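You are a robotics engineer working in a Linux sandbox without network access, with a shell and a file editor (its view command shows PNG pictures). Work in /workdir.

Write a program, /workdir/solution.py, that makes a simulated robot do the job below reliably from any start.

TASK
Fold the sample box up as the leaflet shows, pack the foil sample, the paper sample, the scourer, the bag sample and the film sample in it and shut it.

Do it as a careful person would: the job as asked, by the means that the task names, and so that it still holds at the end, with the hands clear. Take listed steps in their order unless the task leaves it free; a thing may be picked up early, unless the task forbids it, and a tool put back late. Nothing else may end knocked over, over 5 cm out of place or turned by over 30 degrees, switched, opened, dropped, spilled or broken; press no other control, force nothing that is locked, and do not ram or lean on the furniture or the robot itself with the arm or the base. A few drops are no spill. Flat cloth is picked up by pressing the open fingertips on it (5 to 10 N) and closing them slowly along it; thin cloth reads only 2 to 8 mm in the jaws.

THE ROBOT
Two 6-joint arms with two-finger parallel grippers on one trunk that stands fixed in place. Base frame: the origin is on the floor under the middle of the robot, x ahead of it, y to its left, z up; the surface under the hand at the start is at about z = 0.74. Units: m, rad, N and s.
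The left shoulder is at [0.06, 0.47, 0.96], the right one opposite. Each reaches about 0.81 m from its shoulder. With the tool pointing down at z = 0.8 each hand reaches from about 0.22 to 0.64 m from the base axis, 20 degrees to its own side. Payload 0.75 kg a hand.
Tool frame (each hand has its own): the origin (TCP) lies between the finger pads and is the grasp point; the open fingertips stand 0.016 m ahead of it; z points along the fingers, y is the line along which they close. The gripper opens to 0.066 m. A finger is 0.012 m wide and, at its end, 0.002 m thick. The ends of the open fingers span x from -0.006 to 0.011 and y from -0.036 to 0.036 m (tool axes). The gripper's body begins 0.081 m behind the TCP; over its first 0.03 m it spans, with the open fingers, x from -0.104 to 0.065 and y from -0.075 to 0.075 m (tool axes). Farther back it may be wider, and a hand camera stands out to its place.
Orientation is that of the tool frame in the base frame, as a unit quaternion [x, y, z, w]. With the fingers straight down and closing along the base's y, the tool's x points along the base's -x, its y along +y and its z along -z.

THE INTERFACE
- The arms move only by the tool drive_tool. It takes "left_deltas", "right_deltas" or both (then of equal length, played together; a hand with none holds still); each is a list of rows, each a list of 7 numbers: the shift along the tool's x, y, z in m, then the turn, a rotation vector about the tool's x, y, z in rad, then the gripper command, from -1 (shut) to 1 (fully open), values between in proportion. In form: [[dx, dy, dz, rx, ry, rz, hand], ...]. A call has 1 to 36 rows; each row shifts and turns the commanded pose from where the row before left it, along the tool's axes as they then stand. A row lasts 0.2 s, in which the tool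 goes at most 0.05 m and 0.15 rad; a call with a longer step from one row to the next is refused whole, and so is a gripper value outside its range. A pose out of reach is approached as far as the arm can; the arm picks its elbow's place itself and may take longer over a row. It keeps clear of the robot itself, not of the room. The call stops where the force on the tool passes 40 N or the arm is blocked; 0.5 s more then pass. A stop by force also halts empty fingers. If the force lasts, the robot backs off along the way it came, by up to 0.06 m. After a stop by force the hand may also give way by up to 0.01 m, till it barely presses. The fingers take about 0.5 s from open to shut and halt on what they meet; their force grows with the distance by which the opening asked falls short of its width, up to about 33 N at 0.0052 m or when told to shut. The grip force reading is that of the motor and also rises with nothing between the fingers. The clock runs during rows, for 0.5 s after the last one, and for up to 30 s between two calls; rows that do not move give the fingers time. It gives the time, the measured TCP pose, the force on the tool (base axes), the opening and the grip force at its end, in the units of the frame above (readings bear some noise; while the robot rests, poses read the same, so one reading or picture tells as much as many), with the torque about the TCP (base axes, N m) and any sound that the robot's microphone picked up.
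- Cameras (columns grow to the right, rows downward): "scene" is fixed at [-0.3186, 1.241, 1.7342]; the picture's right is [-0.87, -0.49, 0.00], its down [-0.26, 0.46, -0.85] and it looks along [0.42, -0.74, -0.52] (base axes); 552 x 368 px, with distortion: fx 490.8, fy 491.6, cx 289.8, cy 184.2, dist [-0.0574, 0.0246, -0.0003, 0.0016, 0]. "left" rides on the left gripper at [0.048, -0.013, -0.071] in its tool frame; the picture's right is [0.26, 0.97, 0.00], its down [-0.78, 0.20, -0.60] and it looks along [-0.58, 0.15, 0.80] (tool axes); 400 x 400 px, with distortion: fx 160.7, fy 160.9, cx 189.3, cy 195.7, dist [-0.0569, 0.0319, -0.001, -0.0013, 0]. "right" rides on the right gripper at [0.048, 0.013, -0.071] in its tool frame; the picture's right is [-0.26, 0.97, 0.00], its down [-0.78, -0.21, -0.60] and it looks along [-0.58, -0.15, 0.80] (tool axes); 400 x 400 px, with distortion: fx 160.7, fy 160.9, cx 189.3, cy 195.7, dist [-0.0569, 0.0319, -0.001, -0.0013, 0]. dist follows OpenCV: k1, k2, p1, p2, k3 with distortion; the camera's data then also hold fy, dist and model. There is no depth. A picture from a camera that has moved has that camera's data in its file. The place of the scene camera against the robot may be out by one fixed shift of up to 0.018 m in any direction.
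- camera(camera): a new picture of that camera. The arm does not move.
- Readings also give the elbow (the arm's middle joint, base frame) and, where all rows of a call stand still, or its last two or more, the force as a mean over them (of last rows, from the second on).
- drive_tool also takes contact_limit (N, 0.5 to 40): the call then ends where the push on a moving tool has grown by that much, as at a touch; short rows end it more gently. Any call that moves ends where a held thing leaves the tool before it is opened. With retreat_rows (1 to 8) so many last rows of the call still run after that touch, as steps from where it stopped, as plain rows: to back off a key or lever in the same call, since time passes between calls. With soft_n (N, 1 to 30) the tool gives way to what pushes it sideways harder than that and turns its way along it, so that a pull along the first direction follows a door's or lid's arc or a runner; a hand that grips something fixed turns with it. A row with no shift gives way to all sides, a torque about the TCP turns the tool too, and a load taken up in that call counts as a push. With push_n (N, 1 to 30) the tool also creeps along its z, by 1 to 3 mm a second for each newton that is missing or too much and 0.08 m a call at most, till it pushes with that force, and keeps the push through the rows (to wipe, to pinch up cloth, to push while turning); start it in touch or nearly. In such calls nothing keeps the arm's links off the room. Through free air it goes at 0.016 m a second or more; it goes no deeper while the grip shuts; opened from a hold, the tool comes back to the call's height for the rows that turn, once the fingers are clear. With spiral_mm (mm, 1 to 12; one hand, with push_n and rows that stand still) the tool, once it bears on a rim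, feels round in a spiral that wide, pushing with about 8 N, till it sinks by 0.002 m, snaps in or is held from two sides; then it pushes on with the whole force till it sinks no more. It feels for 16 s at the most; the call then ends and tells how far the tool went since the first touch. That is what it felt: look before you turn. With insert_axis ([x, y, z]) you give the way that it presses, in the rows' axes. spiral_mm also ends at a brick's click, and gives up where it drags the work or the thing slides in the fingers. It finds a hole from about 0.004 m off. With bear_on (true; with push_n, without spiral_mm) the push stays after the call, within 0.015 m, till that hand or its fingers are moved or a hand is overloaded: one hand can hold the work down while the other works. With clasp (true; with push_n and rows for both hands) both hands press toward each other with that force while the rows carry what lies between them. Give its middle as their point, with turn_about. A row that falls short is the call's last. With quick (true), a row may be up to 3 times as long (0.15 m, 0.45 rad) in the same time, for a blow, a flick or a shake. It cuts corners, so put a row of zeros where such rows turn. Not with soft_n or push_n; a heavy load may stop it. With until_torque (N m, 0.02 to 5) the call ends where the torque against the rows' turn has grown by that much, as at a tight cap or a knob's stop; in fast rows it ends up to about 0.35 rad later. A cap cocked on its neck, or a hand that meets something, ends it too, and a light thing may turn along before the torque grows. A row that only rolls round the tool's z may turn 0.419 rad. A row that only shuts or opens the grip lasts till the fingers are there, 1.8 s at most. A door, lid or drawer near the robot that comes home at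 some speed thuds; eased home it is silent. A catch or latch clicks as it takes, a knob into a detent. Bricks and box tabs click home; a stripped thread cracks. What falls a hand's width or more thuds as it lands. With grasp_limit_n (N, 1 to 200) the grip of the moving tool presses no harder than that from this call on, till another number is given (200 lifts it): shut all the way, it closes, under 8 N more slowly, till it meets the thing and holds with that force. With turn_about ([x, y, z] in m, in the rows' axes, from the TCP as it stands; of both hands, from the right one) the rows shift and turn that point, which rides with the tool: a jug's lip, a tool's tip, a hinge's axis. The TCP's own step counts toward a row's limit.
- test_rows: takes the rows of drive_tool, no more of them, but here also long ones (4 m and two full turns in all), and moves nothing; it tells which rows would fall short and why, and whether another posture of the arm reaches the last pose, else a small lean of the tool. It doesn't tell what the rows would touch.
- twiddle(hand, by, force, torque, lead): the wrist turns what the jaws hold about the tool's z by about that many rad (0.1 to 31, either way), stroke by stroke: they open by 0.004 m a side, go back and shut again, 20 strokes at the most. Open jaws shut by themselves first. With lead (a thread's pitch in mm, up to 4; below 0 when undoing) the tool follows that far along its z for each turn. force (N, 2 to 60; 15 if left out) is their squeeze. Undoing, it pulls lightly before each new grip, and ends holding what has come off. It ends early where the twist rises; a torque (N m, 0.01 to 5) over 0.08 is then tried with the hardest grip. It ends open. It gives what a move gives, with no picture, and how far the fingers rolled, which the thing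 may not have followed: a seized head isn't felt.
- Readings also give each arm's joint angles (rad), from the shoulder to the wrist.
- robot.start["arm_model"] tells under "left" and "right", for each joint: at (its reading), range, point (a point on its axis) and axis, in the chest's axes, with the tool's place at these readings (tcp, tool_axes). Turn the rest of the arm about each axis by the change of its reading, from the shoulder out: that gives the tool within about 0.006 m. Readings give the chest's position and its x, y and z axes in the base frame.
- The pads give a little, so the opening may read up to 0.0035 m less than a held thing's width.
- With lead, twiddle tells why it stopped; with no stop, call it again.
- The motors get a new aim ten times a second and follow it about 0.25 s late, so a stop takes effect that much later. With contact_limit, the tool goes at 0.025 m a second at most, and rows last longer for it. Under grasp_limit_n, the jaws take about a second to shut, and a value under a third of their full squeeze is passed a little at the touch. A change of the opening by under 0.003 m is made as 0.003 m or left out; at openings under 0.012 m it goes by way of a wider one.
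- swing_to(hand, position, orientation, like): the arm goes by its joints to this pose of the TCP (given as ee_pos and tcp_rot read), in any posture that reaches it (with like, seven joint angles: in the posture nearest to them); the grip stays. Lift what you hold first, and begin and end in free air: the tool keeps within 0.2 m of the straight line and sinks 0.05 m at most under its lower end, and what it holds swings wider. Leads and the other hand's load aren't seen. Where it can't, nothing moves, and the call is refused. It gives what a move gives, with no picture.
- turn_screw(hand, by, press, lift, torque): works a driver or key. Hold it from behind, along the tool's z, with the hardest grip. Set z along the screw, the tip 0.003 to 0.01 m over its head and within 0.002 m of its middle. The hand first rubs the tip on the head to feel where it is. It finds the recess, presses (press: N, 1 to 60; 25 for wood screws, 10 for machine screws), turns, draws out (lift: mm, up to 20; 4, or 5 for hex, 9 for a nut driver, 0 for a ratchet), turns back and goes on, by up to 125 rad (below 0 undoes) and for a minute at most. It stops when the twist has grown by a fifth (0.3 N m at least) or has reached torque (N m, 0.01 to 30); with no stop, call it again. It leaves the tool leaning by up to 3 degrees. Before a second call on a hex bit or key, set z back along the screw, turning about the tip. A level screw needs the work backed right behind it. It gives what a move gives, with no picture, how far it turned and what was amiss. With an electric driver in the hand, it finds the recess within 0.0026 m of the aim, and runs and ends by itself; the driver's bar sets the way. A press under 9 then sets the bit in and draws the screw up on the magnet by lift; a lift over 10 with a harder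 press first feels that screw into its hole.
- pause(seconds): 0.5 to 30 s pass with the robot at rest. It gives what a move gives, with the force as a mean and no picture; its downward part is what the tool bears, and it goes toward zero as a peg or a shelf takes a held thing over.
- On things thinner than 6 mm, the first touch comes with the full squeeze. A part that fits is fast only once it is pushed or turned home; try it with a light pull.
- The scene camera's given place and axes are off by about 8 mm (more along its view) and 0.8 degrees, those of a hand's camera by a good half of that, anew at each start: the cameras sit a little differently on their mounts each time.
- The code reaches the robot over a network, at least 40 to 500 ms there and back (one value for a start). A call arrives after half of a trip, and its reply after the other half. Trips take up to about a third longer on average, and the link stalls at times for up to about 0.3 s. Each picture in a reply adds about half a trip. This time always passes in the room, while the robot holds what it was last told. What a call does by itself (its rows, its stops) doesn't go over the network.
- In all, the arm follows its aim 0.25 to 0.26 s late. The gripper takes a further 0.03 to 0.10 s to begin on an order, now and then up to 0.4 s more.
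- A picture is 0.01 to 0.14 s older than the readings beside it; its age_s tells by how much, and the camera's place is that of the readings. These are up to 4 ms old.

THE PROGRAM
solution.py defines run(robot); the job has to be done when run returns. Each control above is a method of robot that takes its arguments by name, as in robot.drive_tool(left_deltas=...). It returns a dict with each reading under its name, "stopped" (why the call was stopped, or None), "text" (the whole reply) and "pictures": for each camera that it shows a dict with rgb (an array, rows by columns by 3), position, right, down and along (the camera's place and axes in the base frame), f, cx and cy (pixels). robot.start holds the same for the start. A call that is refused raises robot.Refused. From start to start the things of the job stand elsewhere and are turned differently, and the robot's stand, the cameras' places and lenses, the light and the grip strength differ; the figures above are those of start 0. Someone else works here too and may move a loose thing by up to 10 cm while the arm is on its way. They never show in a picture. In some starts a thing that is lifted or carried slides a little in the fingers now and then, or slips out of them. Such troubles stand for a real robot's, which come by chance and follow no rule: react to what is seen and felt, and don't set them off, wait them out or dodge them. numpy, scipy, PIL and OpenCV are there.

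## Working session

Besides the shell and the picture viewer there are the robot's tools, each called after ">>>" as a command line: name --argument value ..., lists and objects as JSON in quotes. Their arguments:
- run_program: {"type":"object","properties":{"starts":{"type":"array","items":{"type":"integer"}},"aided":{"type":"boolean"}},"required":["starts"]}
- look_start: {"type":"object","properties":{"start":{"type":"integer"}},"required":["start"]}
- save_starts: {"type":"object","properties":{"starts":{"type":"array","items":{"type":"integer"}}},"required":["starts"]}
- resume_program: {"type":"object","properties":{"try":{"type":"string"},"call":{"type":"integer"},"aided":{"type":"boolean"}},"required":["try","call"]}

Start 0 reads:
time: 0.0
left_ee_pos: [0.3493, 0.0606, 1.029]
left_tcp_rot: [0.0, 1.0, 0.005, -0.004]
left_ft_force: [-0.7, 0.7, -0.8]
left_ft_torque: [-0.01, -0.01, -0.02]
left_finger_gap: 0.0659
left_grasp_force: 0.0
left_joint angles: [0.956, 0.548, 0.0, 0.876, 0.002, 1.731, 0.955]
left_elbow: [0.1799, 0.3008, 1.1852]
right_ee_pos: [0.3538, -0.2795, 1.0741]
right_tcp_rot: [-0.001, 1.0, -0.002, -0.004]
right_ft_force: [0.6, 0.8, 0.8]
right_ft_torque: [-0.03, 0.0, 0.0]
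right_finger_gap: 0.0659
right_grasp_force: 0.1
right_joint angles: [0.574, -0.024, 0.0, 1.553, 0.003, 1.621, 0.571]
right_elbow: [0.1039, -0.442, 1.2609]
chest position: [-0.0, -0.0002, 0.96]
chest axes: [[1.0, 0.0, 0.0], [0.0, 1.0, 0.0], [0.0, 0.0, 1.0]]
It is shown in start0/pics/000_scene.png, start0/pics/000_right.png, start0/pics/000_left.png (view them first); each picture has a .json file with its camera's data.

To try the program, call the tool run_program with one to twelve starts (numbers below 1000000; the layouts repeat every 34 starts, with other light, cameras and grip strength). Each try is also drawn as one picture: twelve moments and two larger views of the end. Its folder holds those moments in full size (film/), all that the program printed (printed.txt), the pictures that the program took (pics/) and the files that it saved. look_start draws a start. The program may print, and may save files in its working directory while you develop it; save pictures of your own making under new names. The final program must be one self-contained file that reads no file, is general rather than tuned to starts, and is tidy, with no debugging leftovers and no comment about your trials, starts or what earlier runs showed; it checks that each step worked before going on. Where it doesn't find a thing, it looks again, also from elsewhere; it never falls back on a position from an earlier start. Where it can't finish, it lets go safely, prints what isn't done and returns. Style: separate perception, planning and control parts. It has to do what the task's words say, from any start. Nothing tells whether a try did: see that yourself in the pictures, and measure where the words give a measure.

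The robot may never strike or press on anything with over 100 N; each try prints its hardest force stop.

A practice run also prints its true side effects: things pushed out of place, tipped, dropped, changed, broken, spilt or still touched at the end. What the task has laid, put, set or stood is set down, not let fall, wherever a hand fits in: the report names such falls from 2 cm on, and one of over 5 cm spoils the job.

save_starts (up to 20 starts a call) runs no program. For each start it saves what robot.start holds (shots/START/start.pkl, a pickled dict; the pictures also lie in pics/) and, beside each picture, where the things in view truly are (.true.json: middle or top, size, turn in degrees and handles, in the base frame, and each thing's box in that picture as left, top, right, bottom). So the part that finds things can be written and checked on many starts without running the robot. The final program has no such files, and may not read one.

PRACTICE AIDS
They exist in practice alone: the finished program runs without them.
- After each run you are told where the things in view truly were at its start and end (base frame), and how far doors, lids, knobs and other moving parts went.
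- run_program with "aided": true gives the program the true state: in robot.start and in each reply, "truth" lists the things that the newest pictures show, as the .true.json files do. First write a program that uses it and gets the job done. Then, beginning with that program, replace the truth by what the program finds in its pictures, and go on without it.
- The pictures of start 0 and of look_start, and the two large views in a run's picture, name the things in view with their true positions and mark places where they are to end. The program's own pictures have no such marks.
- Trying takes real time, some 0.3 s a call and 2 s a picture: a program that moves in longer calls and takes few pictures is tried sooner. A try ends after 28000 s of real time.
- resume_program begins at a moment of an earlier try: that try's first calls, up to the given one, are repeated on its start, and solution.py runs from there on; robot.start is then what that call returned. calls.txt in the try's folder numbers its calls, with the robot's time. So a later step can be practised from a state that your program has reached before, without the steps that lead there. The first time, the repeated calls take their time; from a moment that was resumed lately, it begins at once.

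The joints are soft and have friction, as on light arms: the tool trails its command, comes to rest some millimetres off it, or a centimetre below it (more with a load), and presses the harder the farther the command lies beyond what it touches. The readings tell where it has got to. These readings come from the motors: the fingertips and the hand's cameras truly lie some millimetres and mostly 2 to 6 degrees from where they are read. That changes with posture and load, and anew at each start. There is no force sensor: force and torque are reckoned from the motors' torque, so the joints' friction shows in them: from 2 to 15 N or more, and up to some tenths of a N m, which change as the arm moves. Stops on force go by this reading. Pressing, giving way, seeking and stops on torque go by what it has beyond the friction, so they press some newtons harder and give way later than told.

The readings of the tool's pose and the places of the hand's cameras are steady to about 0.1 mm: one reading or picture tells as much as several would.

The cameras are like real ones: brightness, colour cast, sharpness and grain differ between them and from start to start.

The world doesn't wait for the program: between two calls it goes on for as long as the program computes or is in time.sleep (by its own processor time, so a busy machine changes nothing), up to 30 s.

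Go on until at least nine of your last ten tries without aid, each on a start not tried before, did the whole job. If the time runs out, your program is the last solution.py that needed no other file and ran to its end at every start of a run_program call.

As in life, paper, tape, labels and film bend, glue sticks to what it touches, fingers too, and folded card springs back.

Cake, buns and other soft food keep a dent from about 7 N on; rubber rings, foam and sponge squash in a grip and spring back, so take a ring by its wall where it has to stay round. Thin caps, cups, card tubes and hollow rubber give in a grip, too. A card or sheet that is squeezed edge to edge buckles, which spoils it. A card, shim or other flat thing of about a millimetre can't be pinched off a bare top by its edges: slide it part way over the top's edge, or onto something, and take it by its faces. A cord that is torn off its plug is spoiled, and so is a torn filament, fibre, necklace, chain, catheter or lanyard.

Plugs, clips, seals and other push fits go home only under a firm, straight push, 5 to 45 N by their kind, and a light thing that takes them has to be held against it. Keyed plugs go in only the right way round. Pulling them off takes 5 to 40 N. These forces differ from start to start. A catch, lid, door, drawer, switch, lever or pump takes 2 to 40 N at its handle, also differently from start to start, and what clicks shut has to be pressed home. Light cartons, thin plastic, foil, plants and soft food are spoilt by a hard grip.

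```bash
cd /workdir; ls -laR . | head -60; cat start0/pics/*.json; nproc; free -g; python3 -V
```

```text
.:
total 16
drwxr-xr-x  4 agent agent 4096 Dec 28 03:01 .
drwxr-xr-x 22 root  root  4096 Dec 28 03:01 ..
drwxr-xr-x  2 agent agent 4096 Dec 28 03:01 pics
drwxr-xr-x  3 agent agent 4096 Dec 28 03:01 start0

./pics:
total 8
drwxr-xr-x 2 agent agent 4096 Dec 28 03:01 .
drwxr-xr-x 4 agent agent 4096 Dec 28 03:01 ..

./start0:
total 12
drwxr-xr-x 3 agent agent 4096 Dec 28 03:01 .
drwxr-xr-x 4 agent agent 4096 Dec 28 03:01 ..
drwxr-xr-x 2 agent agent 4096 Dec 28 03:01 pics

./start0/pics:
total 720
drwxr-xr-x 2 agent agent   4096 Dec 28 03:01 .
drwxr-xr-x 3 agent agent   4096 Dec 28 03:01 ..
-rw-r--r-- 1 agent agent    275 Jan  1  1970 000_left.json
-rw-r--r-- 1 agent agent 243262 Jan  1  1970 000_left.png
-rw-r--r-- 1 agent agent    278 Jan  1  1970 000_right.json
-rw-r--r-- 1 agent agent 187741 Jan  1  1970 000_right.png
-rw-r--r-- 1 agent agent    277 Jan  1  1970 000_scene.json
-rw-r--r-- 1 agent agent 282209 Jan  1  1970 000_scene.png
{"position": [0.3022, 0.0482, 1.1006], "right": [-0.2564, 0.9665, 0.0143], "down": [0.781, 0.1984, 0.5922], "along": [0.5695, 0.163, -0.8057], "f": 160.7, "cx": 189.3, "cy": 195.7, "fy": 160.9, "dist": [-0.0569, 0.0319, -0.001, -0.0013, 0], "model": "radial", "age_s": 0.041}{"position": [0.307, -0.2663, 1.1457], "right": [0.2536, 0.9673, -0.0039], "down": [0.7821, -0.2027, 0.5893], "along": [0.5693, -0.1524, -0.808], "f": 160.7, "cx": 189.3, "cy": 195.7, "fy": 160.9, "dist": [-0.0569, 0.0319, -0.001, -0.0013, 0], "model": "radial", "age_s": 0.033}{"position": [-0.3186, 1.241, 1.7342], "right": [-0.872, -0.4894, 0.0], "down": [-0.2556, 0.4554, -0.8528], "along": [0.4174, -0.7437, -0.5223], "f": 490.8, "cx": 289.8, "cy": 184.2, "fy": 491.6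, "dist": [-0.0574, 0.0246, -0.0003, 0.0016, 0], "model": "radial", "age_s": 0.087}2
               total        used        free      shared  buff/cache   available
Mem:               3           0           3           0           0           3
Swap:              0           0           0
Python 3.13.15
```

View /workdir/start0/pics/000_scene.png

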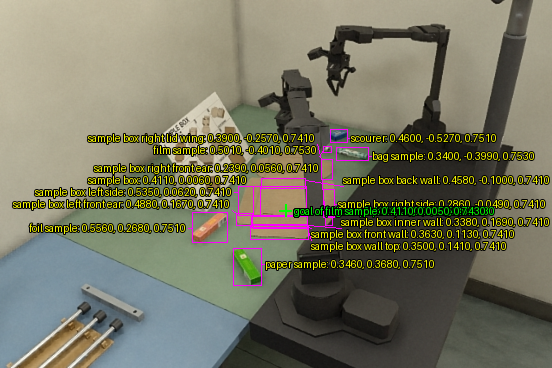

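View /workdir/start0/pics/000_right.png

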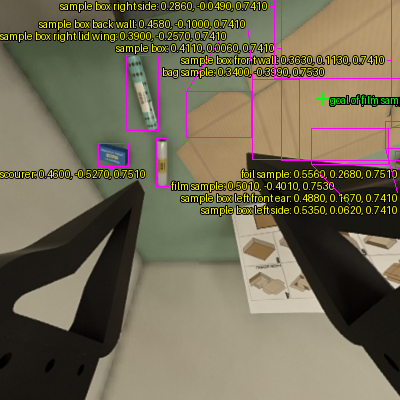

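View /workdir/start0/pics/000_left.png

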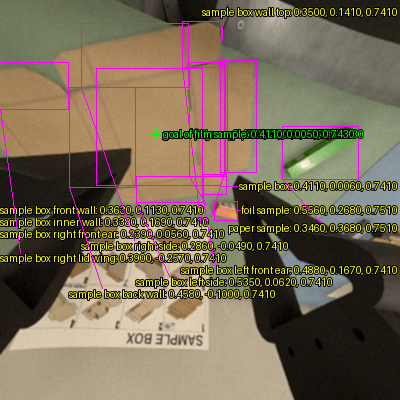

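>>> save_starts --starts '[0,1,2,3,4,5,6,7,8,9,10,11,12,13,14,15,16,17,18,19]'

```text
shots/0: start.pkl, pics/000_scene.true.json, pics/000_right.true.json, pics/000_left.true.json
shots/1: start.pkl, pics/000_scene.true.json, pics/000_right.true.json, pics/000_left.true.json
shots/2: start.pkl, pics/000_scene.true.json, pics/000_right.true.json, pics/000_left.true.json
shots/3: start.pkl, pics/000_scene.true.json, pics/000_right.true.json, pics/000_left.true.json
shots/4: start.pkl, pics/000_scene.true.json, pics/000_right.true.json, pics/000_left.true.json
shots/5: start.pkl, pics/000_scene.true.json, pics/000_right.true.json, pics/000_left.true.json
shots/6: start.pkl, pics/000_scene.true.json, pics/000_right.true.json, pics/000_left.true.json
shots/7: start.pkl, pics/000_scene.true.json, pics/000_right.true.json, pics/000_left.true.json
shots/8: start.pkl, pics/000_scene.true.json, pics/000_right.true.json, pics/000_left.true.json
shots/9: start.pkl, pics/000_scene.true.json, pics/000_right.true.json, pics/000_left.true.json
shots/10: start.pkl, pics/000_scene.true.json, pics/000_right.true.json, pics/000_left.true.json
shots/11: start.pkl, pics/000_scene.true.json, pics/000_right.true.json, pics/000_left.true.json
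shots/12: start.pkl, pics/000_scene.true.json, pics/000_right.true.json, pics/000_left.true.json
shots/13: start.pkl, pics/000_scene.true.json, pics/000_right.true.json, pics/000_left.true.json
shots/14: start.pkl, pics/000_scene.true.json, pics/000_right.true.json, pics/000_left.true.json
shots/15: start.pkl, pics/000_scene.true.json, pics/000_right.true.json, pics/000_left.true.json
shots/16: start.pkl, pics/000_scene.true.json, pics/000_right.true.json, pics/000_left.true.json
shots/17: start.pkl, pics/000_scene.true.json, pics/000_right.true.json, pics/000_left.true.json
shots/18: start.pkl, pics/000_scene.true.json, pics/000_right.true.json, pics/000_left.true.json
shots/19: start.pkl, pics/000_scene.true.json, pics/000_right.true.json, pics/000_left.true.json
```

>>> save_starts --starts '[20,21,22,23,24,25,26,27,28,29,30,31,32,33]'

```text
shots/20: start.pkl, pics/000_scene.true.json, pics/000_right.true.json, pics/000_left.true.json
shots/21: start.pkl, pics/000_scene.true.json, pics/000_right.true.json, pics/000_left.true.json
shots/22: start.pkl, pics/000_scene.true.json, pics/000_right.true.json, pics/000_left.true.json
shots/23: start.pkl, pics/000_scene.true.json, pics/000_right.true.json, pics/000_left.true.json
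shots/24: start.pkl, pics/000_scene.true.json, pics/000_right.true.json, pics/000_left.true.json
shots/25: start.pkl, pics/000_scene.true.json, pics/000_right.true.json, pics/000_left.true.json
shots/26: start.pkl, pics/000_scene.true.json, pics/000_right.true.json, pics/000_left.true.json
shots/27: start.pkl, pics/000_scene.true.json, pics/000_right.true.json, pics/000_left.true.json
shots/28: start.pkl, pics/000_scene.true.json, pics/000_right.true.json, pics/000_left.true.json
shots/29: start.pkl, pics/000_scene.true.json, pics/000_right.true.json, pics/000_left.true.json
shots/30: start.pkl, pics/000_scene.true.json, pics/000_right.true.json, pics/000_left.true.json
shots/31: start.pkl, pics/000_scene.true.json, pics/000_right.true.json, pics/000_left.true.json
shots/32: start.pkl, pics/000_scene.true.json, pics/000_right.true.json, pics/000_left.true.json
shots/33: start.pkl, pics/000_scene.true.json, pics/000_right.true.json, pics/000_left.true.json
```

```bash
cd /workdir; ls shots/0 shots/0/pics; cat shots/0/pics/000_scene.true.json; echo; python3 -c "
import pickle
d=pickle.load(open('shots/0/start.pkl','rb'))
for k,v in d.items():
    if k=='pictures':
        for c,p in v.items(): print(c,{a:(b if a!='rgb' else b.shape) for a,b in p.items()})
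    else: print(k,':',v)
"; pip list 2>/dev/null
```

```text
shots/0:
pics
start.pkl

shots/0/pics:
000_left.json
000_left.png
000_left.true.json
000_right.json
000_right.png
000_right.true.json
000_scene.json
000_scene.png
000_scene.true.json
{"time_s": 0.0, "things": [{"name": "sample box", "centre": [0.411, 0.006, 0.741], "size": [0.218, 0.178, 0.003], "yaw": -156.0, "tilt": 0, "foot_top_z": [0.74, 0.743], "box": [253, 186, 306, 216]}, {"name": "foil sample", "centre": [0.556, 0.268, 0.751], "size": [0.14, 0.034, 0.022], "yaw": 87.0, "tilt": 0, "foot_top_z": [0.74, 0.762], "box": [192, 212, 227, 242]}, {"name": "sample box inside", "top": [0.411, 0.005, 0.743], "size": [0.191, 0.141], "yaw": -156.0}, {"name": "paper sample", "centre": [0.346, 0.368, 0.751], "size": [0.14, 0.034, 0.022], "yaw": -34.0, "tilt": 0, "foot_top_z": [0.74, 0.762], "box": [233, 248, 261, 285]}, {"name": "scourer", "centre": [0.46, -0.527, 0.751], "size": [0.07, 0.042, 0.022], "yaw": -113.0, "tilt": 0, "foot_top_z": [0.74, 0.762], "box": [330, 129, 347, 142]}, {"name": "bag sample", "centre": [0.34, -0.399, 0.753], "size": [0.135, 0.026, 0.026], "yaw": 0.0, "tilt": 75, "foot_top_z": [0.737, 0.769], "box": [336, 147, 368, 160]}, {"name": "film sample", "centre": [0.501, -0.401, 0.753], "size": [0.135, 0.026, 0.026], "yaw": -14.0, "tilt": 90, "foot_top_z": [0.74, 0.766], "box": [323, 146, 331, 152]}, {"name": "sample box front wall", "centre": [0.363, 0.113, 0.741], "moves": "turns", "axis": [0.91, 0.41, 0.0], "pivot": [0.374, 0.088, 0.741], "now": -0.0, "shut_open": [90.0, 0.0], "box": [251, 215, 307, 227]}, {"name": "sample box wall top", "centre": [0.35, 0.141, 0.741], "moves": "turns", "axis": [0.91, 0.41, 0.0], "pivot": [0.352, 0.138, 0.741], "now": -0.0, "shut_open": [90.0, 0.0], "box": [252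, 224, 307, 228]}, {"name": "sample box inner wall", "centre": [0.338, 0.169, 0.741], "handles": [[0.33, 0.186, 0.741]], "moves": "turns", "axis": [0.91, 0.41, 0.0], "pivot": [0.349, 0.144, 0.741], "now": -0.0, "shut_open": [90.0, 0.0], "box": [250, 225, 308, 239]}, {"name": "sample box right front ear", "centre": [0.239, 0.056, 0.741], "handles": [[0.234, 0.078, 0.741]], "moves": "turns", "axis": [0.91, 0.41, 0.0], "pivot": [0.25, 0.029, 0.741], "now": -0.0, "shut_open": [90.0, 0.0], "box": [325, 216, 332, 225]}, {"name": "sample box right side", "centre": [0.286, -0.049, 0.741], "moves": "turns", "axis": [-0.41, 0.91, 0.0], "pivot": [0.311, -0.038, 0.741], "now": 0.0, "shut_open": [90.0, 0.0], "box": [323, 189, 334, 217]}, {"name": "sample box right lid wing", "centre": [0.39, -0.257, 0.741], "handles": [[0.379, -0.276, 0.741]], "moves": "turns", "axis": [-0.41, 0.91, 0.0], "pivot": [0.408, -0.245, 0.741], "now": 0.0, "shut_open": [90.0, 0.0], "box": [321, 159, 332, 179]}, {"name": "sample box left front ear", "centre": [0.488, 0.167, 0.741], "handles": [[0.469, 0.183, 0.741]], "moves": "turns", "axis": [0.91, 0.41, 0.0], "pivot": [0.501, 0.14, 0.741], "now": -0.0, "shut_open": [90.0, 0.0], "box": [236, 213, 252, 225]}, {"name": "sample box left side", "centre": [0.535, 0.062, 0.741], "moves": "turns", "axis": [0.41, -0.91, 0.0], "pivot": [0.51, 0.051, 0.741], "now": 0.0, "shut_open": [90.0, 0.0], "box": [238, 186, 260, 215]}, {"name": "sample box back wall", "centre": [0.458, -0.1, 0.741], "moves": "turns", "axis": [-0.91, -0.41, 0.0], "pivot": [0.447, -0.075, 0.741], "now": -0.0, "shut_open": [90.0, 0.0], "box": [261, 178, 305, 188]}]}
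stopped : None
text : time: 0.0
left_ee_pos: [0.3493, 0.0606, 1.029]
left_tcp_rot: [0.0, 1.0, 0.005, -0.004]
left_ft_force: [-0.7, 0.7, -0.8]
left_ft_torque: [-0.01, -0.01, -0.02]
left_finger_gap: 0.0659
left_grasp_force: 0.0
left_joint angles: [0.956, 0.548, 0.0, 0.876, 0.002, 1.731, 0.955]
left_elbow: [0.1799, 0.3008, 1.1852]
right_ee_pos: [0.3538, -0.2795, 1.0741]
right_tcp_rot: [-0.001, 1.0, -0.002, -0.004]
right_ft_force: [0.6, 0.8, 0.8]
right_ft_torque: [-0.03, 0.0, 0.0]
right_finger_gap: 0.0659
right_grasp_force: 0.1
right_joint angles: [0.574, -0.024, 0.0, 1.553, 0.003, 1.621, 0.571]
right_elbow: [0.1039, -0.442, 1.2609]
chest position: [-0.0, -0.0002, 0.96]
chest axes: [[1.0, 0.0, 0.0], [0.0, 1.0, 0.0], [0.0, 0.0, 1.0]]
time : 0.0
left_ee_pos : [0.3493, 0.0606, 1.029]
left_tcp_rot : [0.0, 1.0, 0.005, -0.004]
left_ft_force : [-0.7, 0.7, -0.8]
left_ft_torque : [-0.01, -0.01, -0.02]
left_finger_gap : 0.0659
left_grasp_force : 0.0
left_joint angles : [0.956, 0.548, 0.0, 0.876, 0.002, 1.731, 0.955]
left_elbow : [0.1799, 0.3008, 1.1852]
right_ee_pos : [0.3538, -0.2795, 1.0741]
right_tcp_rot : [-0.001, 1.0, -0.002, -0.004]
right_ft_force : [0.6, 0.8, 0.8]
right_ft_torque : [-0.03, 0.0, 0.0]
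right_finger_gap : 0.0659
right_grasp_force : 0.1
right_joint angles : [0.574, -0.024, 0.0, 1.553, 0.003, 1.621, 0.571]
right_elbow : [0.1039, -0.442, 1.2609]
chest position : [-0.0, -0.0002, 0.96]
chest axes : [[1.0, 0.0, 0.0], [0.0, 1.0, 0.0], [0.0, 0.0, 1.0]]
scene {'position': array([-0.3186,  1.241 ,  1.7342]), 'right': array([-0.872 , -0.4894,  0.    ]), 'down': array([-0.2556,  0.4554, -0.8528]), 'along': array([ 0.4174, -0.7437, -0.5223]), 'f': 490.8, 'cx': 289.8, 'cy': 184.2, 'fy': 491.6, 'dist': array([-0.0574,  0.0246, -0.0003,  0.0016,  0.    ]), 'model': 'radial', 'age_s': 0.087, 'rgb': (368, 552, 3)}
right {'position': array([ 0.307 , -0.2663,  1.1457]), 'right': array([ 0.2536,  0.9673, -0.0039]), 'down': array([ 0.7821, -0.2027,  0.5893]), 'along': array([ 0.5693, -0.1524, -0.808 ]), 'f': 160.7, 'cx': 189.3, 'cy': 195.7, 'fy': 160.9, 'dist': array([-0.0569,  0.0319, -0.001 , -0.0013,  0.    ]), 'model': 'radial', 'age_s': 0.033, 'rgb': (400, 400, 3)}
left {'position': array([0.3022, 0.0482, 1.1006]), 'right': array([-0.2564,  0.9665,  0.0143]), 'down': array([0.781 , 0.1984, 0.5922]), 'along': array([ 0.5695,  0.163 , -0.8057]), 'f': 160.7, 'cx': 189.3, 'cy': 195.7, 'fy': 160.9, 'dist': array([-0.0569,  0.0319, -0.001 , -0.0013,  0.    ]), 'model': 'radial', 'age_s': 0.041, 'rgb': (400, 400, 3)}
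arm_model : {'left': {'at': [0.95574, 0.54873, 0.0, 0.87528, 0.00105, 1.73154, 0.9547], 'range': [[-3.05433, 3.05433], [-1.81514, 1.22173], [0.0, 0.0], [0.03491, 3.10669], [-3.05433, 3.05433], [-1.8326, 2.19911], [-3.05433, 3.05433]], 'point': [[0.06, 0.47, -0.048], [0.06, 0.47, 0.0], [0.06, 0.47, 0.0], [0.1796, 0.3007, 0.2249], [0.2938, 0.1391, 0.2541], [0.3509, 0.0583, 0.2688], [0.3499, 0.0595, 0.164]], 'axis': [[0.0, 0.0, -1.0], [0.8167, 0.5771, 0.0], [0.0, 0.0, 0.0], [0.8167, 0.5771, 0.0], [-0.5708, 0.8079, -0.1463], [0.8168, 0.5769, -0.0011], [0.0089, -0.0107, 0.9999]], 'slides': [False, False, False, False, False, False, False], 'tcp': [0.3492, 0.0605, 0.069], 'tool_axes': [[-1.0, 0.0003, 0.0081], [0.0004, 0.9999, 0.0107], [-0.0081, 0.0107, -0.9999]]}, 'right': {'at': [0.57352, -0.02409, 0.0, 1.55334, 0.00262, 1.62211, 0.57107], 'range': [[-3.05433, 3.05433], [-1.81514, 1.22173], [0.0, 0.0], [0.03491, 3.10669], [-3.05433, 3.05433], [-1.8326, 2.19911], [-3.05433, 3.05433]], 'point': [[0.06, -0.47, -0.0481], [0.06, -0.47, 0.0], [0.06, -0.47, 0.0], [0.1039, -0.4416, 0.3013], [0.2718, -0.3332, 0.3097], [0.3557, -0.279, 0.3138], [0.3547, -0.2793, 0.2091]], 'axis': [[0.0, 0.0, 1.0], [-0.5426, 0.84, 0.0], [0.0, 0.0, 0.0], [-0.5426, 0.84, 0.0], [0.8392, 0.5422, 0.0416], [-0.5427, 0.8399, 0.0027], [-0.0096, -0.003, -1.0]], 'slides': [False, False, False, False, False, False, False], 'tcp': [0.3539, -0.2796, 0.1141], 'tool_axes': [[-1.0, -0.0017, 0.0088], [-0.0018, 1.0, -0.003], [-0.0088, -0.003, -1.0]]}}
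```

```bash
cd /workdir; mkdir -p tmp; python3 -c "
import cv2,numpy as np
for c,s in (('scene',3),('left',3),('right',3)):
    im=cv2.imread(f'shots/0/pics/000_{c}.png'); cv2.imwrite(f'tmp/{c}.png',cv2.resize(im,None,fx=s,fy=s,interpolation=cv2.INTER_CUBIC))
import json
names={}
for i in range(34):
  for c in ('scene','left','right'):
    for t in json.load(open(f'shots/{i}/pics/000_{c}.true.json'))['things']:
        names.setdefault(t['name'],[]).append((i,t))
for n,v in names.items():
    print(n,len(set(i for i,_ in v)), {k:x for k,x in v[0][1].items() if k!='box'},v[0][0])
"; python3 -c "import matplotlib; print(matplotlib.__version__)"; python3 -c "import torch"; python3 -c "import sklearn";python3 -c "import numba"; python3 -c "import mujoco"; which gcc g++; python3 -c "import cv2,scipy,numpy; print(cv2.__version__,scipy.__version__,numpy.__version__)"
```

```text
sample box 34 {'name': 'sample box', 'centre': [0.411, 0.006, 0.741], 'size': [0.218, 0.178, 0.003], 'yaw': -156.0, 'tilt': 0, 'foot_top_z': [0.74, 0.743]} 0
foil sample 34 {'name': 'foil sample', 'centre': [0.556, 0.268, 0.751], 'size': [0.14, 0.034, 0.022], 'yaw': 87.0, 'tilt': 0, 'foot_top_z': [0.74, 0.762]} 0
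sample box inside 34 {'name': 'sample box inside', 'top': [0.411, 0.005, 0.743], 'size': [0.191, 0.141], 'yaw': -156.0} 0
paper sample 34 {'name': 'paper sample', 'centre': [0.346, 0.368, 0.751], 'size': [0.14, 0.034, 0.022], 'yaw': -34.0, 'tilt': 0, 'foot_top_z': [0.74, 0.762]} 0
scourer 33 {'name': 'scourer', 'centre': [0.46, -0.527, 0.751], 'size': [0.07, 0.042, 0.022], 'yaw': -113.0, 'tilt': 0, 'foot_top_z': [0.74, 0.762]} 0
bag sample 34 {'name': 'bag sample', 'centre': [0.34, -0.399, 0.753], 'size': [0.135, 0.026, 0.026], 'yaw': 0.0, 'tilt': 75, 'foot_top_z': [0.737, 0.769]} 0
film sample 34 {'name': 'film sample', 'centre': [0.501, -0.401, 0.753], 'size': [0.135, 0.026, 0.026], 'yaw': -14.0, 'tilt': 90, 'foot_top_z': [0.74, 0.766]} 0
sample box front wall 31 {'name': 'sample box front wall', 'centre': [0.363, 0.113, 0.741], 'moves': 'turns', 'axis': [0.91, 0.41, 0.0], 'pivot': [0.374, 0.088, 0.741], 'now': -0.0, 'shut_open': [90.0, 0.0]} 0
sample box wall top 29 {'name': 'sample box wall top', 'centre': [0.35, 0.141, 0.741], 'moves': 'turns', 'axis': [0.91, 0.41, 0.0], 'pivot': [0.352, 0.138, 0.741], 'now': -0.0, 'shut_open': [90.0, 0.0]} 0
sample box inner wall 23 {'name': 'sample box inner wall', 'centre': [0.338, 0.169, 0.741], 'handles': [[0.33, 0.186, 0.741]], 'moves': 'turns', 'axis': [0.91, 0.41, 0.0], 'pivot': [0.349, 0.144, 0.741], 'now': -0.0, 'shut_open': [90.0, 0.0]} 0
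sample box right front ear 32 {'name': 'sample box right front ear', 'centre': [0.239, 0.056, 0.741], 'handles': [[0.234, 0.078, 0.741]], 'moves': 'turns', 'axis': [0.91, 0.41, 0.0], 'pivot': [0.25, 0.029, 0.741], 'now': -0.0, 'shut_open': [90.0, 0.0]} 0
sample box right side 28 {'name': 'sample box right side', 'centre': [0.286, -0.049, 0.741], 'moves': 'turns', 'axis': [-0.41, 0.91, 0.0], 'pivot': [0.311, -0.038, 0.741], 'now': 0.0, 'shut_open': [90.0, 0.0]} 0
sample box right lid wing 22 {'name': 'sample box right lid wing', 'centre': [0.39, -0.257, 0.741], 'handles': [[0.379, -0.276, 0.741]], 'moves': 'turns', 'axis': [-0.41, 0.91, 0.0], 'pivot': [0.408, -0.245, 0.741], 'now': 0.0, 'shut_open': [90.0, 0.0]} 0
sample box left front ear 9 {'name': 'sample box left front ear', 'centre': [0.488, 0.167, 0.741], 'handles': [[0.469, 0.183, 0.741]], 'moves': 'turns', 'axis': [0.91, 0.41, 0.0], 'pivot': [0.501, 0.14, 0.741], 'now': -0.0, 'shut_open': [90.0, 0.0]} 0
sample box left side 6 {'name': 'sample box left side', 'centre': [0.535, 0.062, 0.741], 'moves': 'turns', 'axis': [0.41, -0.91, 0.0], 'pivot': [0.51, 0.051, 0.741], 'now': 0.0, 'shut_open': [90.0, 0.0]} 0
sample box back wall 28 {'name': 'sample box back wall', 'centre': [0.458, -0.1, 0.741], 'moves': 'turns', 'axis': [-0.91, -0.41, 0.0], 'pivot': [0.447, -0.075, 0.741], 'now': -0.0, 'shut_open': [90.0, 0.0]} 0
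sample box lid 28 {'name': 'sample box lid', 'centre': [0.427, -0.175, 0.741], 'moves': 'turns', 'axis': [-0.97, -0.24, 0.0], 'pivot': [0.407, -0.093, 0.741], 'now': 0.0, 'shut_open': [90.0, 0.0]} 1
sample box lid flap 26 {'name': 'sample box lid flap', 'centre': [0.453, -0.279, 0.741], 'handles': [[0.457, -0.294, 0.741]], 'moves': 'turns', 'axis': [-0.97, -0.24, 0.0], 'pivot': [0.447, -0.256, 0.741], 'now': 0.0, 'shut_open': [90.0, 0.0]} 1
sample box right back ear 24 {'name': 'sample box right back ear', 'centre': [0.268, -0.097, 0.741], 'handles': [[0.277, -0.118, 0.741]], 'moves': 'turns', 'axis': [-0.97, -0.24, 0.0], 'pivot': [0.26, -0.069, 0.741], 'now': 0.0, 'shut_open': [90.0, 0.0]} 1
sample box left lid wing 16 {'name': 'sample box left lid wing', 'centre': [0.434, -0.314, 0.741], 'handles': [[0.449, -0.329, 0.741]], 'moves': 'turns', 'axis': [-0.14, -0.99, 0.0], 'pivot': [0.413, -0.307, 0.741], 'now': 0.0, 'shut_open': [90.0, 0.0]} 3
sample box left back ear 5 {'name': 'sample box left back ear', 'centre': [0.49, -0.081, 0.741], 'handles': [[0.474, -0.101, 0.741]], 'moves': 'turns', 'axis': [-0.97, 0.22, 0.0], 'pivot': [0.497, -0.053, 0.741], 'now': 0.0, 'shut_open': [90.0, 0.0]} 7
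4.12.0 1.16.1 2.3.5Traceback (most recent call last):
  File "<string>", line 1, in <module>
    import matplotlib; print(matplotlib.__version__)
    ^^^^^^^^^^^^^^^^^
ModuleNotFoundError: No module named 'matplotlib'
Traceback (most recent call last):
  File "<string>", line 1, in <module>
    import torch
ModuleNotFoundError: No module named 'torch'
Traceback (most recent call last):
  File "<string>", line 1, in <module>
    import sklearn
ModuleNotFoundError: No module named 'sklearn'
Traceback (most recent call last):
  File "<string>", line 1, in <module>
    import numba
ModuleNotFoundError: No module named 'numba'
which: no gcc in (/usr/local/sbin:/usr/local/bin:/usr/sbin:/usr/bin:/sbin:/bin)
which: no g++ in (/usr/local/sbin:/usr/local/bin:/usr/sbin:/usr/bin:/sbin:/bin)
```

View /workdir/tmp/scene.png

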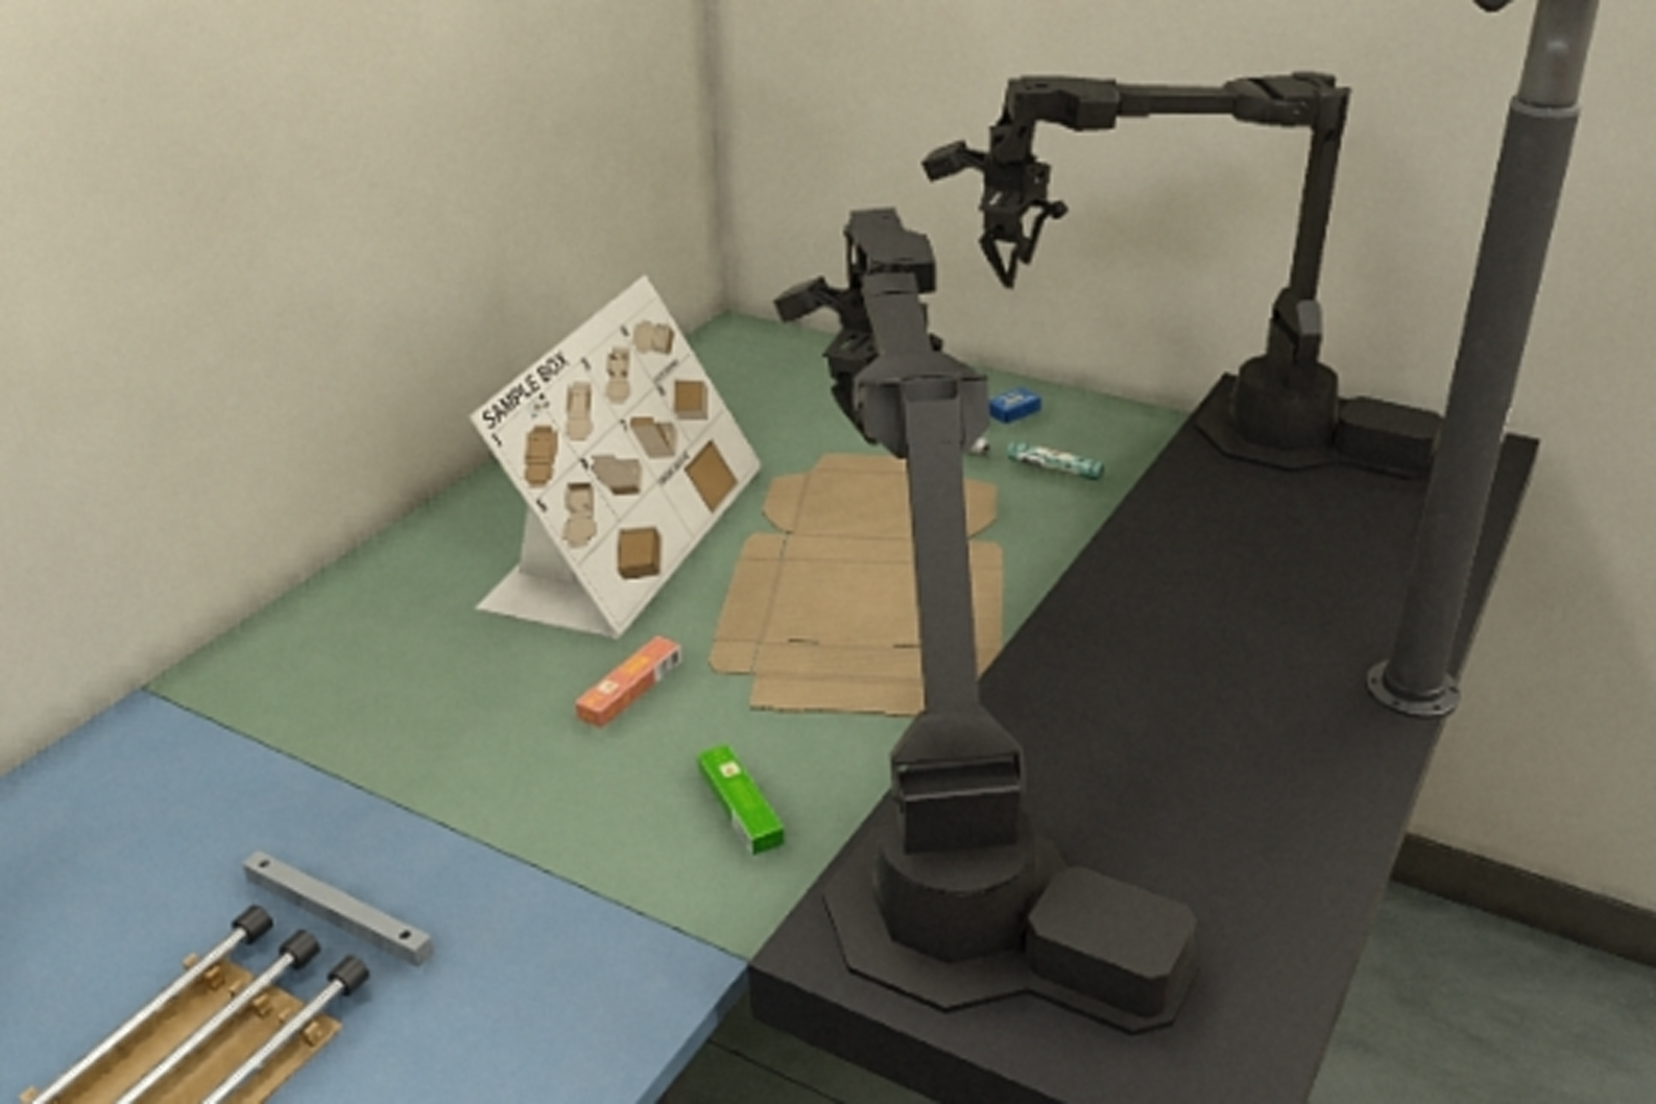

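View /workdir/tmp/left.png

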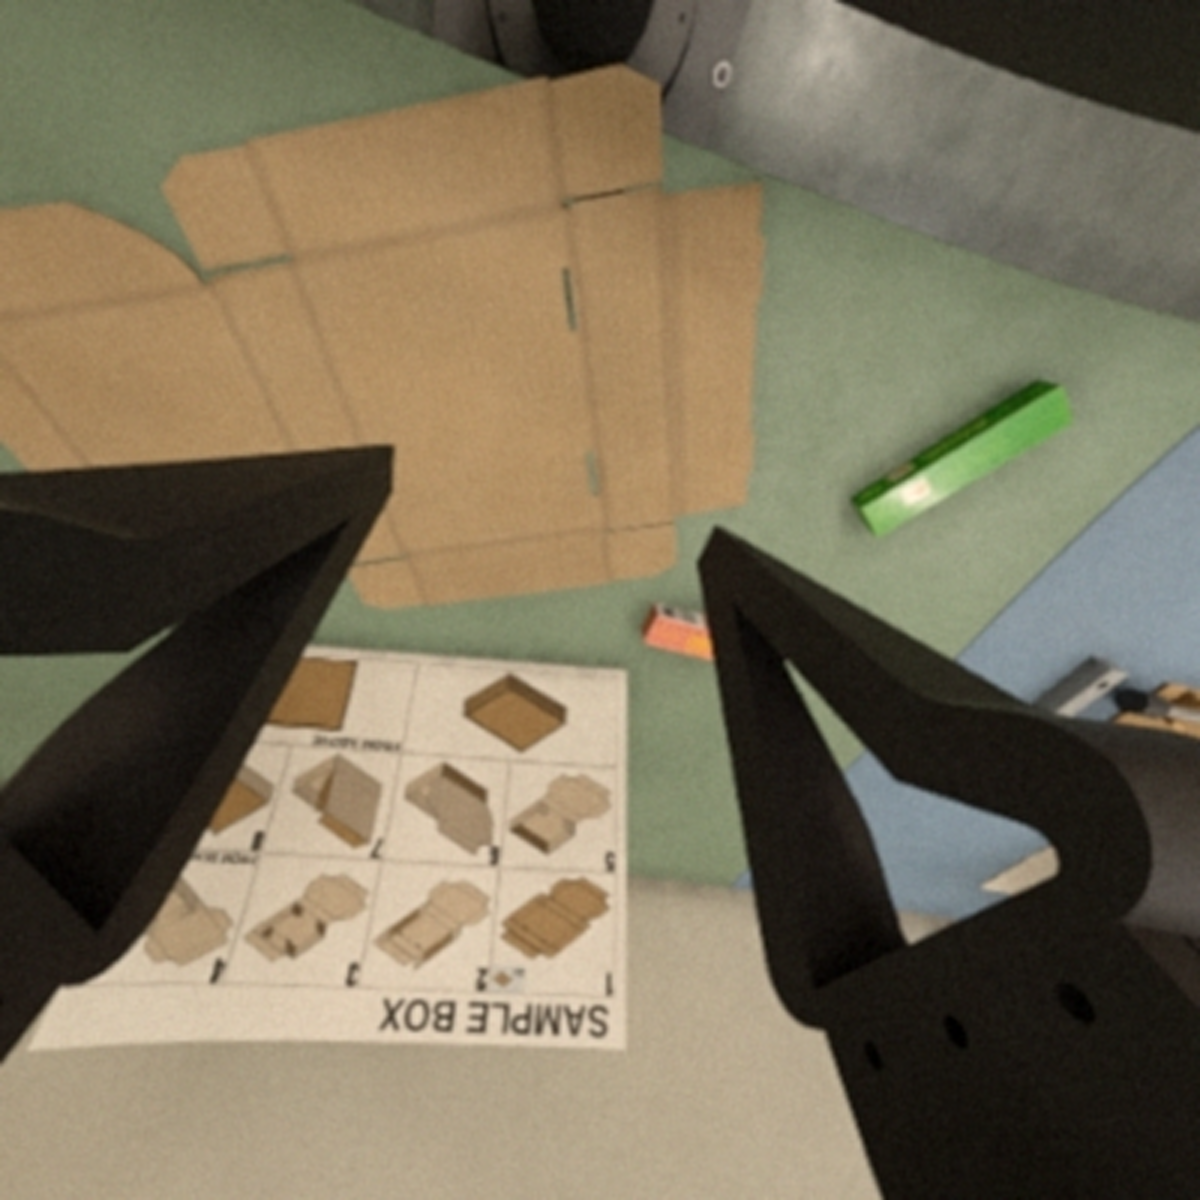

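```bash
cd /workdir; python3 -c "
import cv2,numpy as np,json
for k in range(3):
    ims=[]
    for i in range(12*k,12*k+12):
        im=cv2.imread(f'shots/{min(i,33)}/pics/000_scene.png'); cv2.putText(im,str(i),(5,25),0,0.9,(0,0,255),2); ims.append(cv2.resize(im,(552,368)))
    cv2.imwrite(f'tmp/m{k}.png',np.vstack([np.hstack(ims[r*3:r*3+3]) for r in range(4)]))
for i in range(34):
    T={}
    for c in ('scene','left','right'):
        for t in json.load(open(f'shots/{i}/pics/000_{c}.true.json'))['things']: T[t['name']]=t
    b=T['sample box']
    print(i,b['centre'],b['size'],b['yaw'],'|',' '.join('%s(%.2f,%.2f,%d)'%(n[:4],*T[n]['centre'][:2],T[n]['yaw']) for n in ('foil sample','paper sample','scourer','bag sample','film sample') if n in T))
"
```

```text
0 [0.411, 0.006, 0.741] [0.218, 0.178, 0.003] -156.0 | foil(0.56,0.27,87) pape(0.35,0.37,-34) scou(0.46,-0.53,-113) bag (0.34,-0.40,0) film(0.50,-0.40,-14)
1 [0.373, 0.047, 0.741] [0.218, 0.178, 0.003] -166.0 | foil(0.33,0.34,95) pape(0.59,0.30,-25) scou(0.30,-0.51,119) bag (0.26,-0.37,13) film(0.45,-0.40,-18)
2 [0.392, 0.086, 0.741] [0.218, 0.178, 0.003] 163.0 | foil(0.50,0.39,111) pape(0.68,0.30,80) scou(0.60,-0.47,-37) bag (0.42,-0.30,14) film(0.58,-0.35,24)
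3 [0.34, -0.067, 0.741] [0.218, 0.178, 0.003] 172.0 | foil(0.30,0.27,126) pape(0.64,0.22,-25) scou(0.48,-0.57,58) bag (0.28,-0.48,-17) film(0.52,-0.47,-4)
4 [0.425, 0.038, 0.741] [0.218, 0.178, 0.003] -170.0 | foil(0.40,0.37,-46) pape(0.65,0.37,109) scou(0.50,-0.46,-72) bag (0.34,-0.40,-35) film(0.53,-0.35,2)
5 [0.42, 0.037, 0.741] [0.218, 0.178, 0.003] 172.0 | foil(0.32,0.34,-172) pape(0.50,0.36,148) scou(0.41,-0.51,54) bag (0.28,-0.41,-35) film(0.54,-0.35,24)
6 [0.42, -0.022, 0.741] [0.218, 0.178, 0.003] 171.0 | foil(0.39,0.27,-72) pape(0.54,0.34,48) scou(0.48,-0.54,-53) bag (0.37,-0.42,10) film(0.56,-0.41,13)
7 [0.383, 0.061, 0.741] [0.218, 0.178, 0.003] 167.0 | foil(0.42,0.37,-85) pape(0.56,0.31,82) scou(0.54,-0.56,-163) bag (0.35,-0.34,14) film(0.50,-0.41,7)
8 [0.435, 0.021, 0.741] [0.218, 0.178, 0.003] -179.0 | foil(0.35,0.30,-5) pape(0.37,0.39,-163) scou(0.62,-0.52,153) bag (0.34,-0.47,20) film(0.55,-0.41,32)
9 [0.411, 0.014, 0.741] [0.218, 0.178, 0.003] 150.0 | foil(0.36,0.32,128) pape(0.70,0.25,-119) scou(0.42,-0.51,-111) bag (0.34,-0.37,3) film(0.52,-0.39,21)
10 [0.441, 0.032, 0.741] [0.218, 0.178, 0.003] -176.0 | foil(0.37,0.31,165) pape(0.55,0.29,-37) scou(0.40,-0.51,163) bag (0.34,-0.37,-2) film(0.52,-0.39,6)
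11 [0.398, 0.075, 0.741] [0.218, 0.178, 0.003] 175.0 | foil(0.37,0.40,176) pape(0.63,0.31,-31) scou(0.33,-0.44,-58) bag (0.34,-0.33,-2) film(0.55,-0.34,11)
12 [0.381, 0.021, 0.741] [0.218, 0.178, 0.003] 178.0 | foil(0.41,0.36,-145) pape(0.60,0.33,-147) scou(0.44,-0.55,-35) bag (0.33,-0.40,-16) film(0.51,-0.36,31)
13 [0.394, 0.005, 0.741] [0.218, 0.178, 0.003] 151.0 | foil(0.40,0.36,-87) pape(0.55,0.28,-108) scou(0.61,-0.45,-124) bag (0.41,-0.34,40) film(0.57,-0.33,22)
14 [0.349, -0.032, 0.741] [0.218, 0.178, 0.003] -161.0 | foil(0.66,0.22,69) pape(0.40,0.40,-28) scou(0.44,-0.46,99) bag (0.28,-0.41,-23) film(0.61,-0.38,26)
15 [0.39, -0.017, 0.741] [0.218, 0.178, 0.003] -172.0 | foil(0.36,0.28,112) pape(0.54,0.27,-98) scou(0.43,-0.54,-169) bag (0.28,-0.50,28) film(0.60,-0.45,9)
16 [0.402, 0.037, 0.741] [0.218, 0.178, 0.003] 170.0 | foil(0.36,0.35,-23) pape(0.65,0.30,-113) scou(0.50,-0.54,-155) bag (0.32,-0.41,6) film(0.53,-0.40,-36)
17 [0.409, 0.051, 0.741] [0.218, 0.178, 0.003] -177.0 | foil(0.38,0.31,-9) pape(0.47,0.43,-175) scou(0.44,-0.51,-113) bag (0.32,-0.36,2) film(0.51,-0.37,20)
18 [0.4, 0.028, 0.741] [0.218, 0.178, 0.003] -172.0 | foil(0.33,0.43,132) pape(0.47,0.32,123) scou(0.42,-0.41,-25) bag (0.27,-0.34,35) film(0.58,-0.33,19)
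19 [0.33, 0.053, 0.741] [0.218, 0.178, 0.003] 173.0 | foil(0.29,0.39,173) pape(0.54,0.34,-151) scou(0.41,-0.47,-20) bag (0.28,-0.37,16) film(0.50,-0.35,12)
20 [0.405, 0.01, 0.741] [0.218, 0.178, 0.003] 177.0 | foil(0.33,0.37,-108) pape(0.49,0.33,-129) scou(0.66,-0.30,-147) bag (0.34,-0.38,-1) film(0.50,-0.41,35)
21 [0.377, 0.08, 0.741] [0.218, 0.178, 0.003] 168.0 | foil(0.52,0.33,-171) pape(0.33,0.39,147) scou(0.45,-0.49,41) bag (0.39,-0.33,-1) film(0.56,-0.29,16)
22 [0.37, 0.008, 0.741] [0.218, 0.178, 0.003] 178.0 | foil(0.37,0.32,147) pape(0.68,0.37,180) scou(0.33,-0.50,41) bag (0.32,-0.41,2) film(0.55,-0.40,21)
23 [0.456, 0.043, 0.741] [0.218, 0.178, 0.003] 163.0 | foil(0.32,0.35,160) pape(0.64,0.38,120) scou(0.44,-0.54,138) bag (0.34,-0.43,-33) film(0.50,-0.41,-4)
24 [0.418, 0.033, 0.741] [0.218, 0.178, 0.003] 146.0 | foil(0.34,0.44,160) pape(0.51,0.29,160) scou(0.59,-0.39,-1) bag (0.39,-0.38,-21) film(0.54,-0.29,-4)
25 [0.354, -0.045, 0.741] [0.218, 0.178, 0.003] -176.0 | foil(0.31,0.24,-39) pape(0.63,0.21,166) scou(0.40,-0.56,-173) bag (0.32,-0.44,1) film(0.52,-0.45,7)
26 [0.401, 0.017, 0.741] [0.218, 0.178, 0.003] 179.0 | foil(0.35,0.32,83) pape(0.67,0.30,-119) scou(0.39,-0.50,-60) bag (0.41,-0.38,-13) film(0.58,-0.37,24)
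27 [0.424, -0.045, 0.741] [0.218, 0.178, 0.003] 175.0 | foil(0.34,0.29,-5) pape(0.67,0.24,141) scou(0.40,-0.56,-153) bag (0.34,-0.48,-3) film(0.51,-0.46,-21)
28 [0.464, 0.006, 0.741] [0.218, 0.178, 0.003] -174.0 | foil(0.38,0.43,-142) pape(0.64,0.26,-123) scou(0.39,-0.56,47) bag (0.34,-0.36,-26) film(0.51,-0.40,9)
29 [0.396, 0.052, 0.741] [0.218, 0.178, 0.003] 161.0 | foil(0.37,0.41,-17) pape(0.54,0.33,127) scou(0.29,-0.49,73) bag (0.38,-0.36,-9) film(0.56,-0.39,18)
30 [0.402, 0.035, 0.741] [0.218, 0.178, 0.003] -178.0 | foil(0.29,0.37,-47) pape(0.45,0.40,17) scou(0.51,-0.51,65) bag (0.29,-0.39,-31) film(0.57,-0.34,13)
31 [0.391, 0.066, 0.741] [0.218, 0.178, 0.003] -166.0 | foil(0.39,0.41,75) pape(0.61,0.36,-158) scou(0.58,-0.43,-3) bag (0.32,-0.40,-2) film(0.66,-0.33,14)
32 [0.448, 0.053, 0.741] [0.218, 0.178, 0.003] 175.0 | foil(0.29,0.33,67) pape(0.42,0.42,57) bag (0.28,-0.37,6) film(0.49,-0.35,4)
33 [0.447, 0.021, 0.742] [0.218, 0.178, 0.003] -173.0 | foil(0.50,0.42,-78) pape(0.44,0.30,17) scou(0.57,-0.51,-99) bag (0.32,-0.39,11) film(0.59,-0.40,-6)
```

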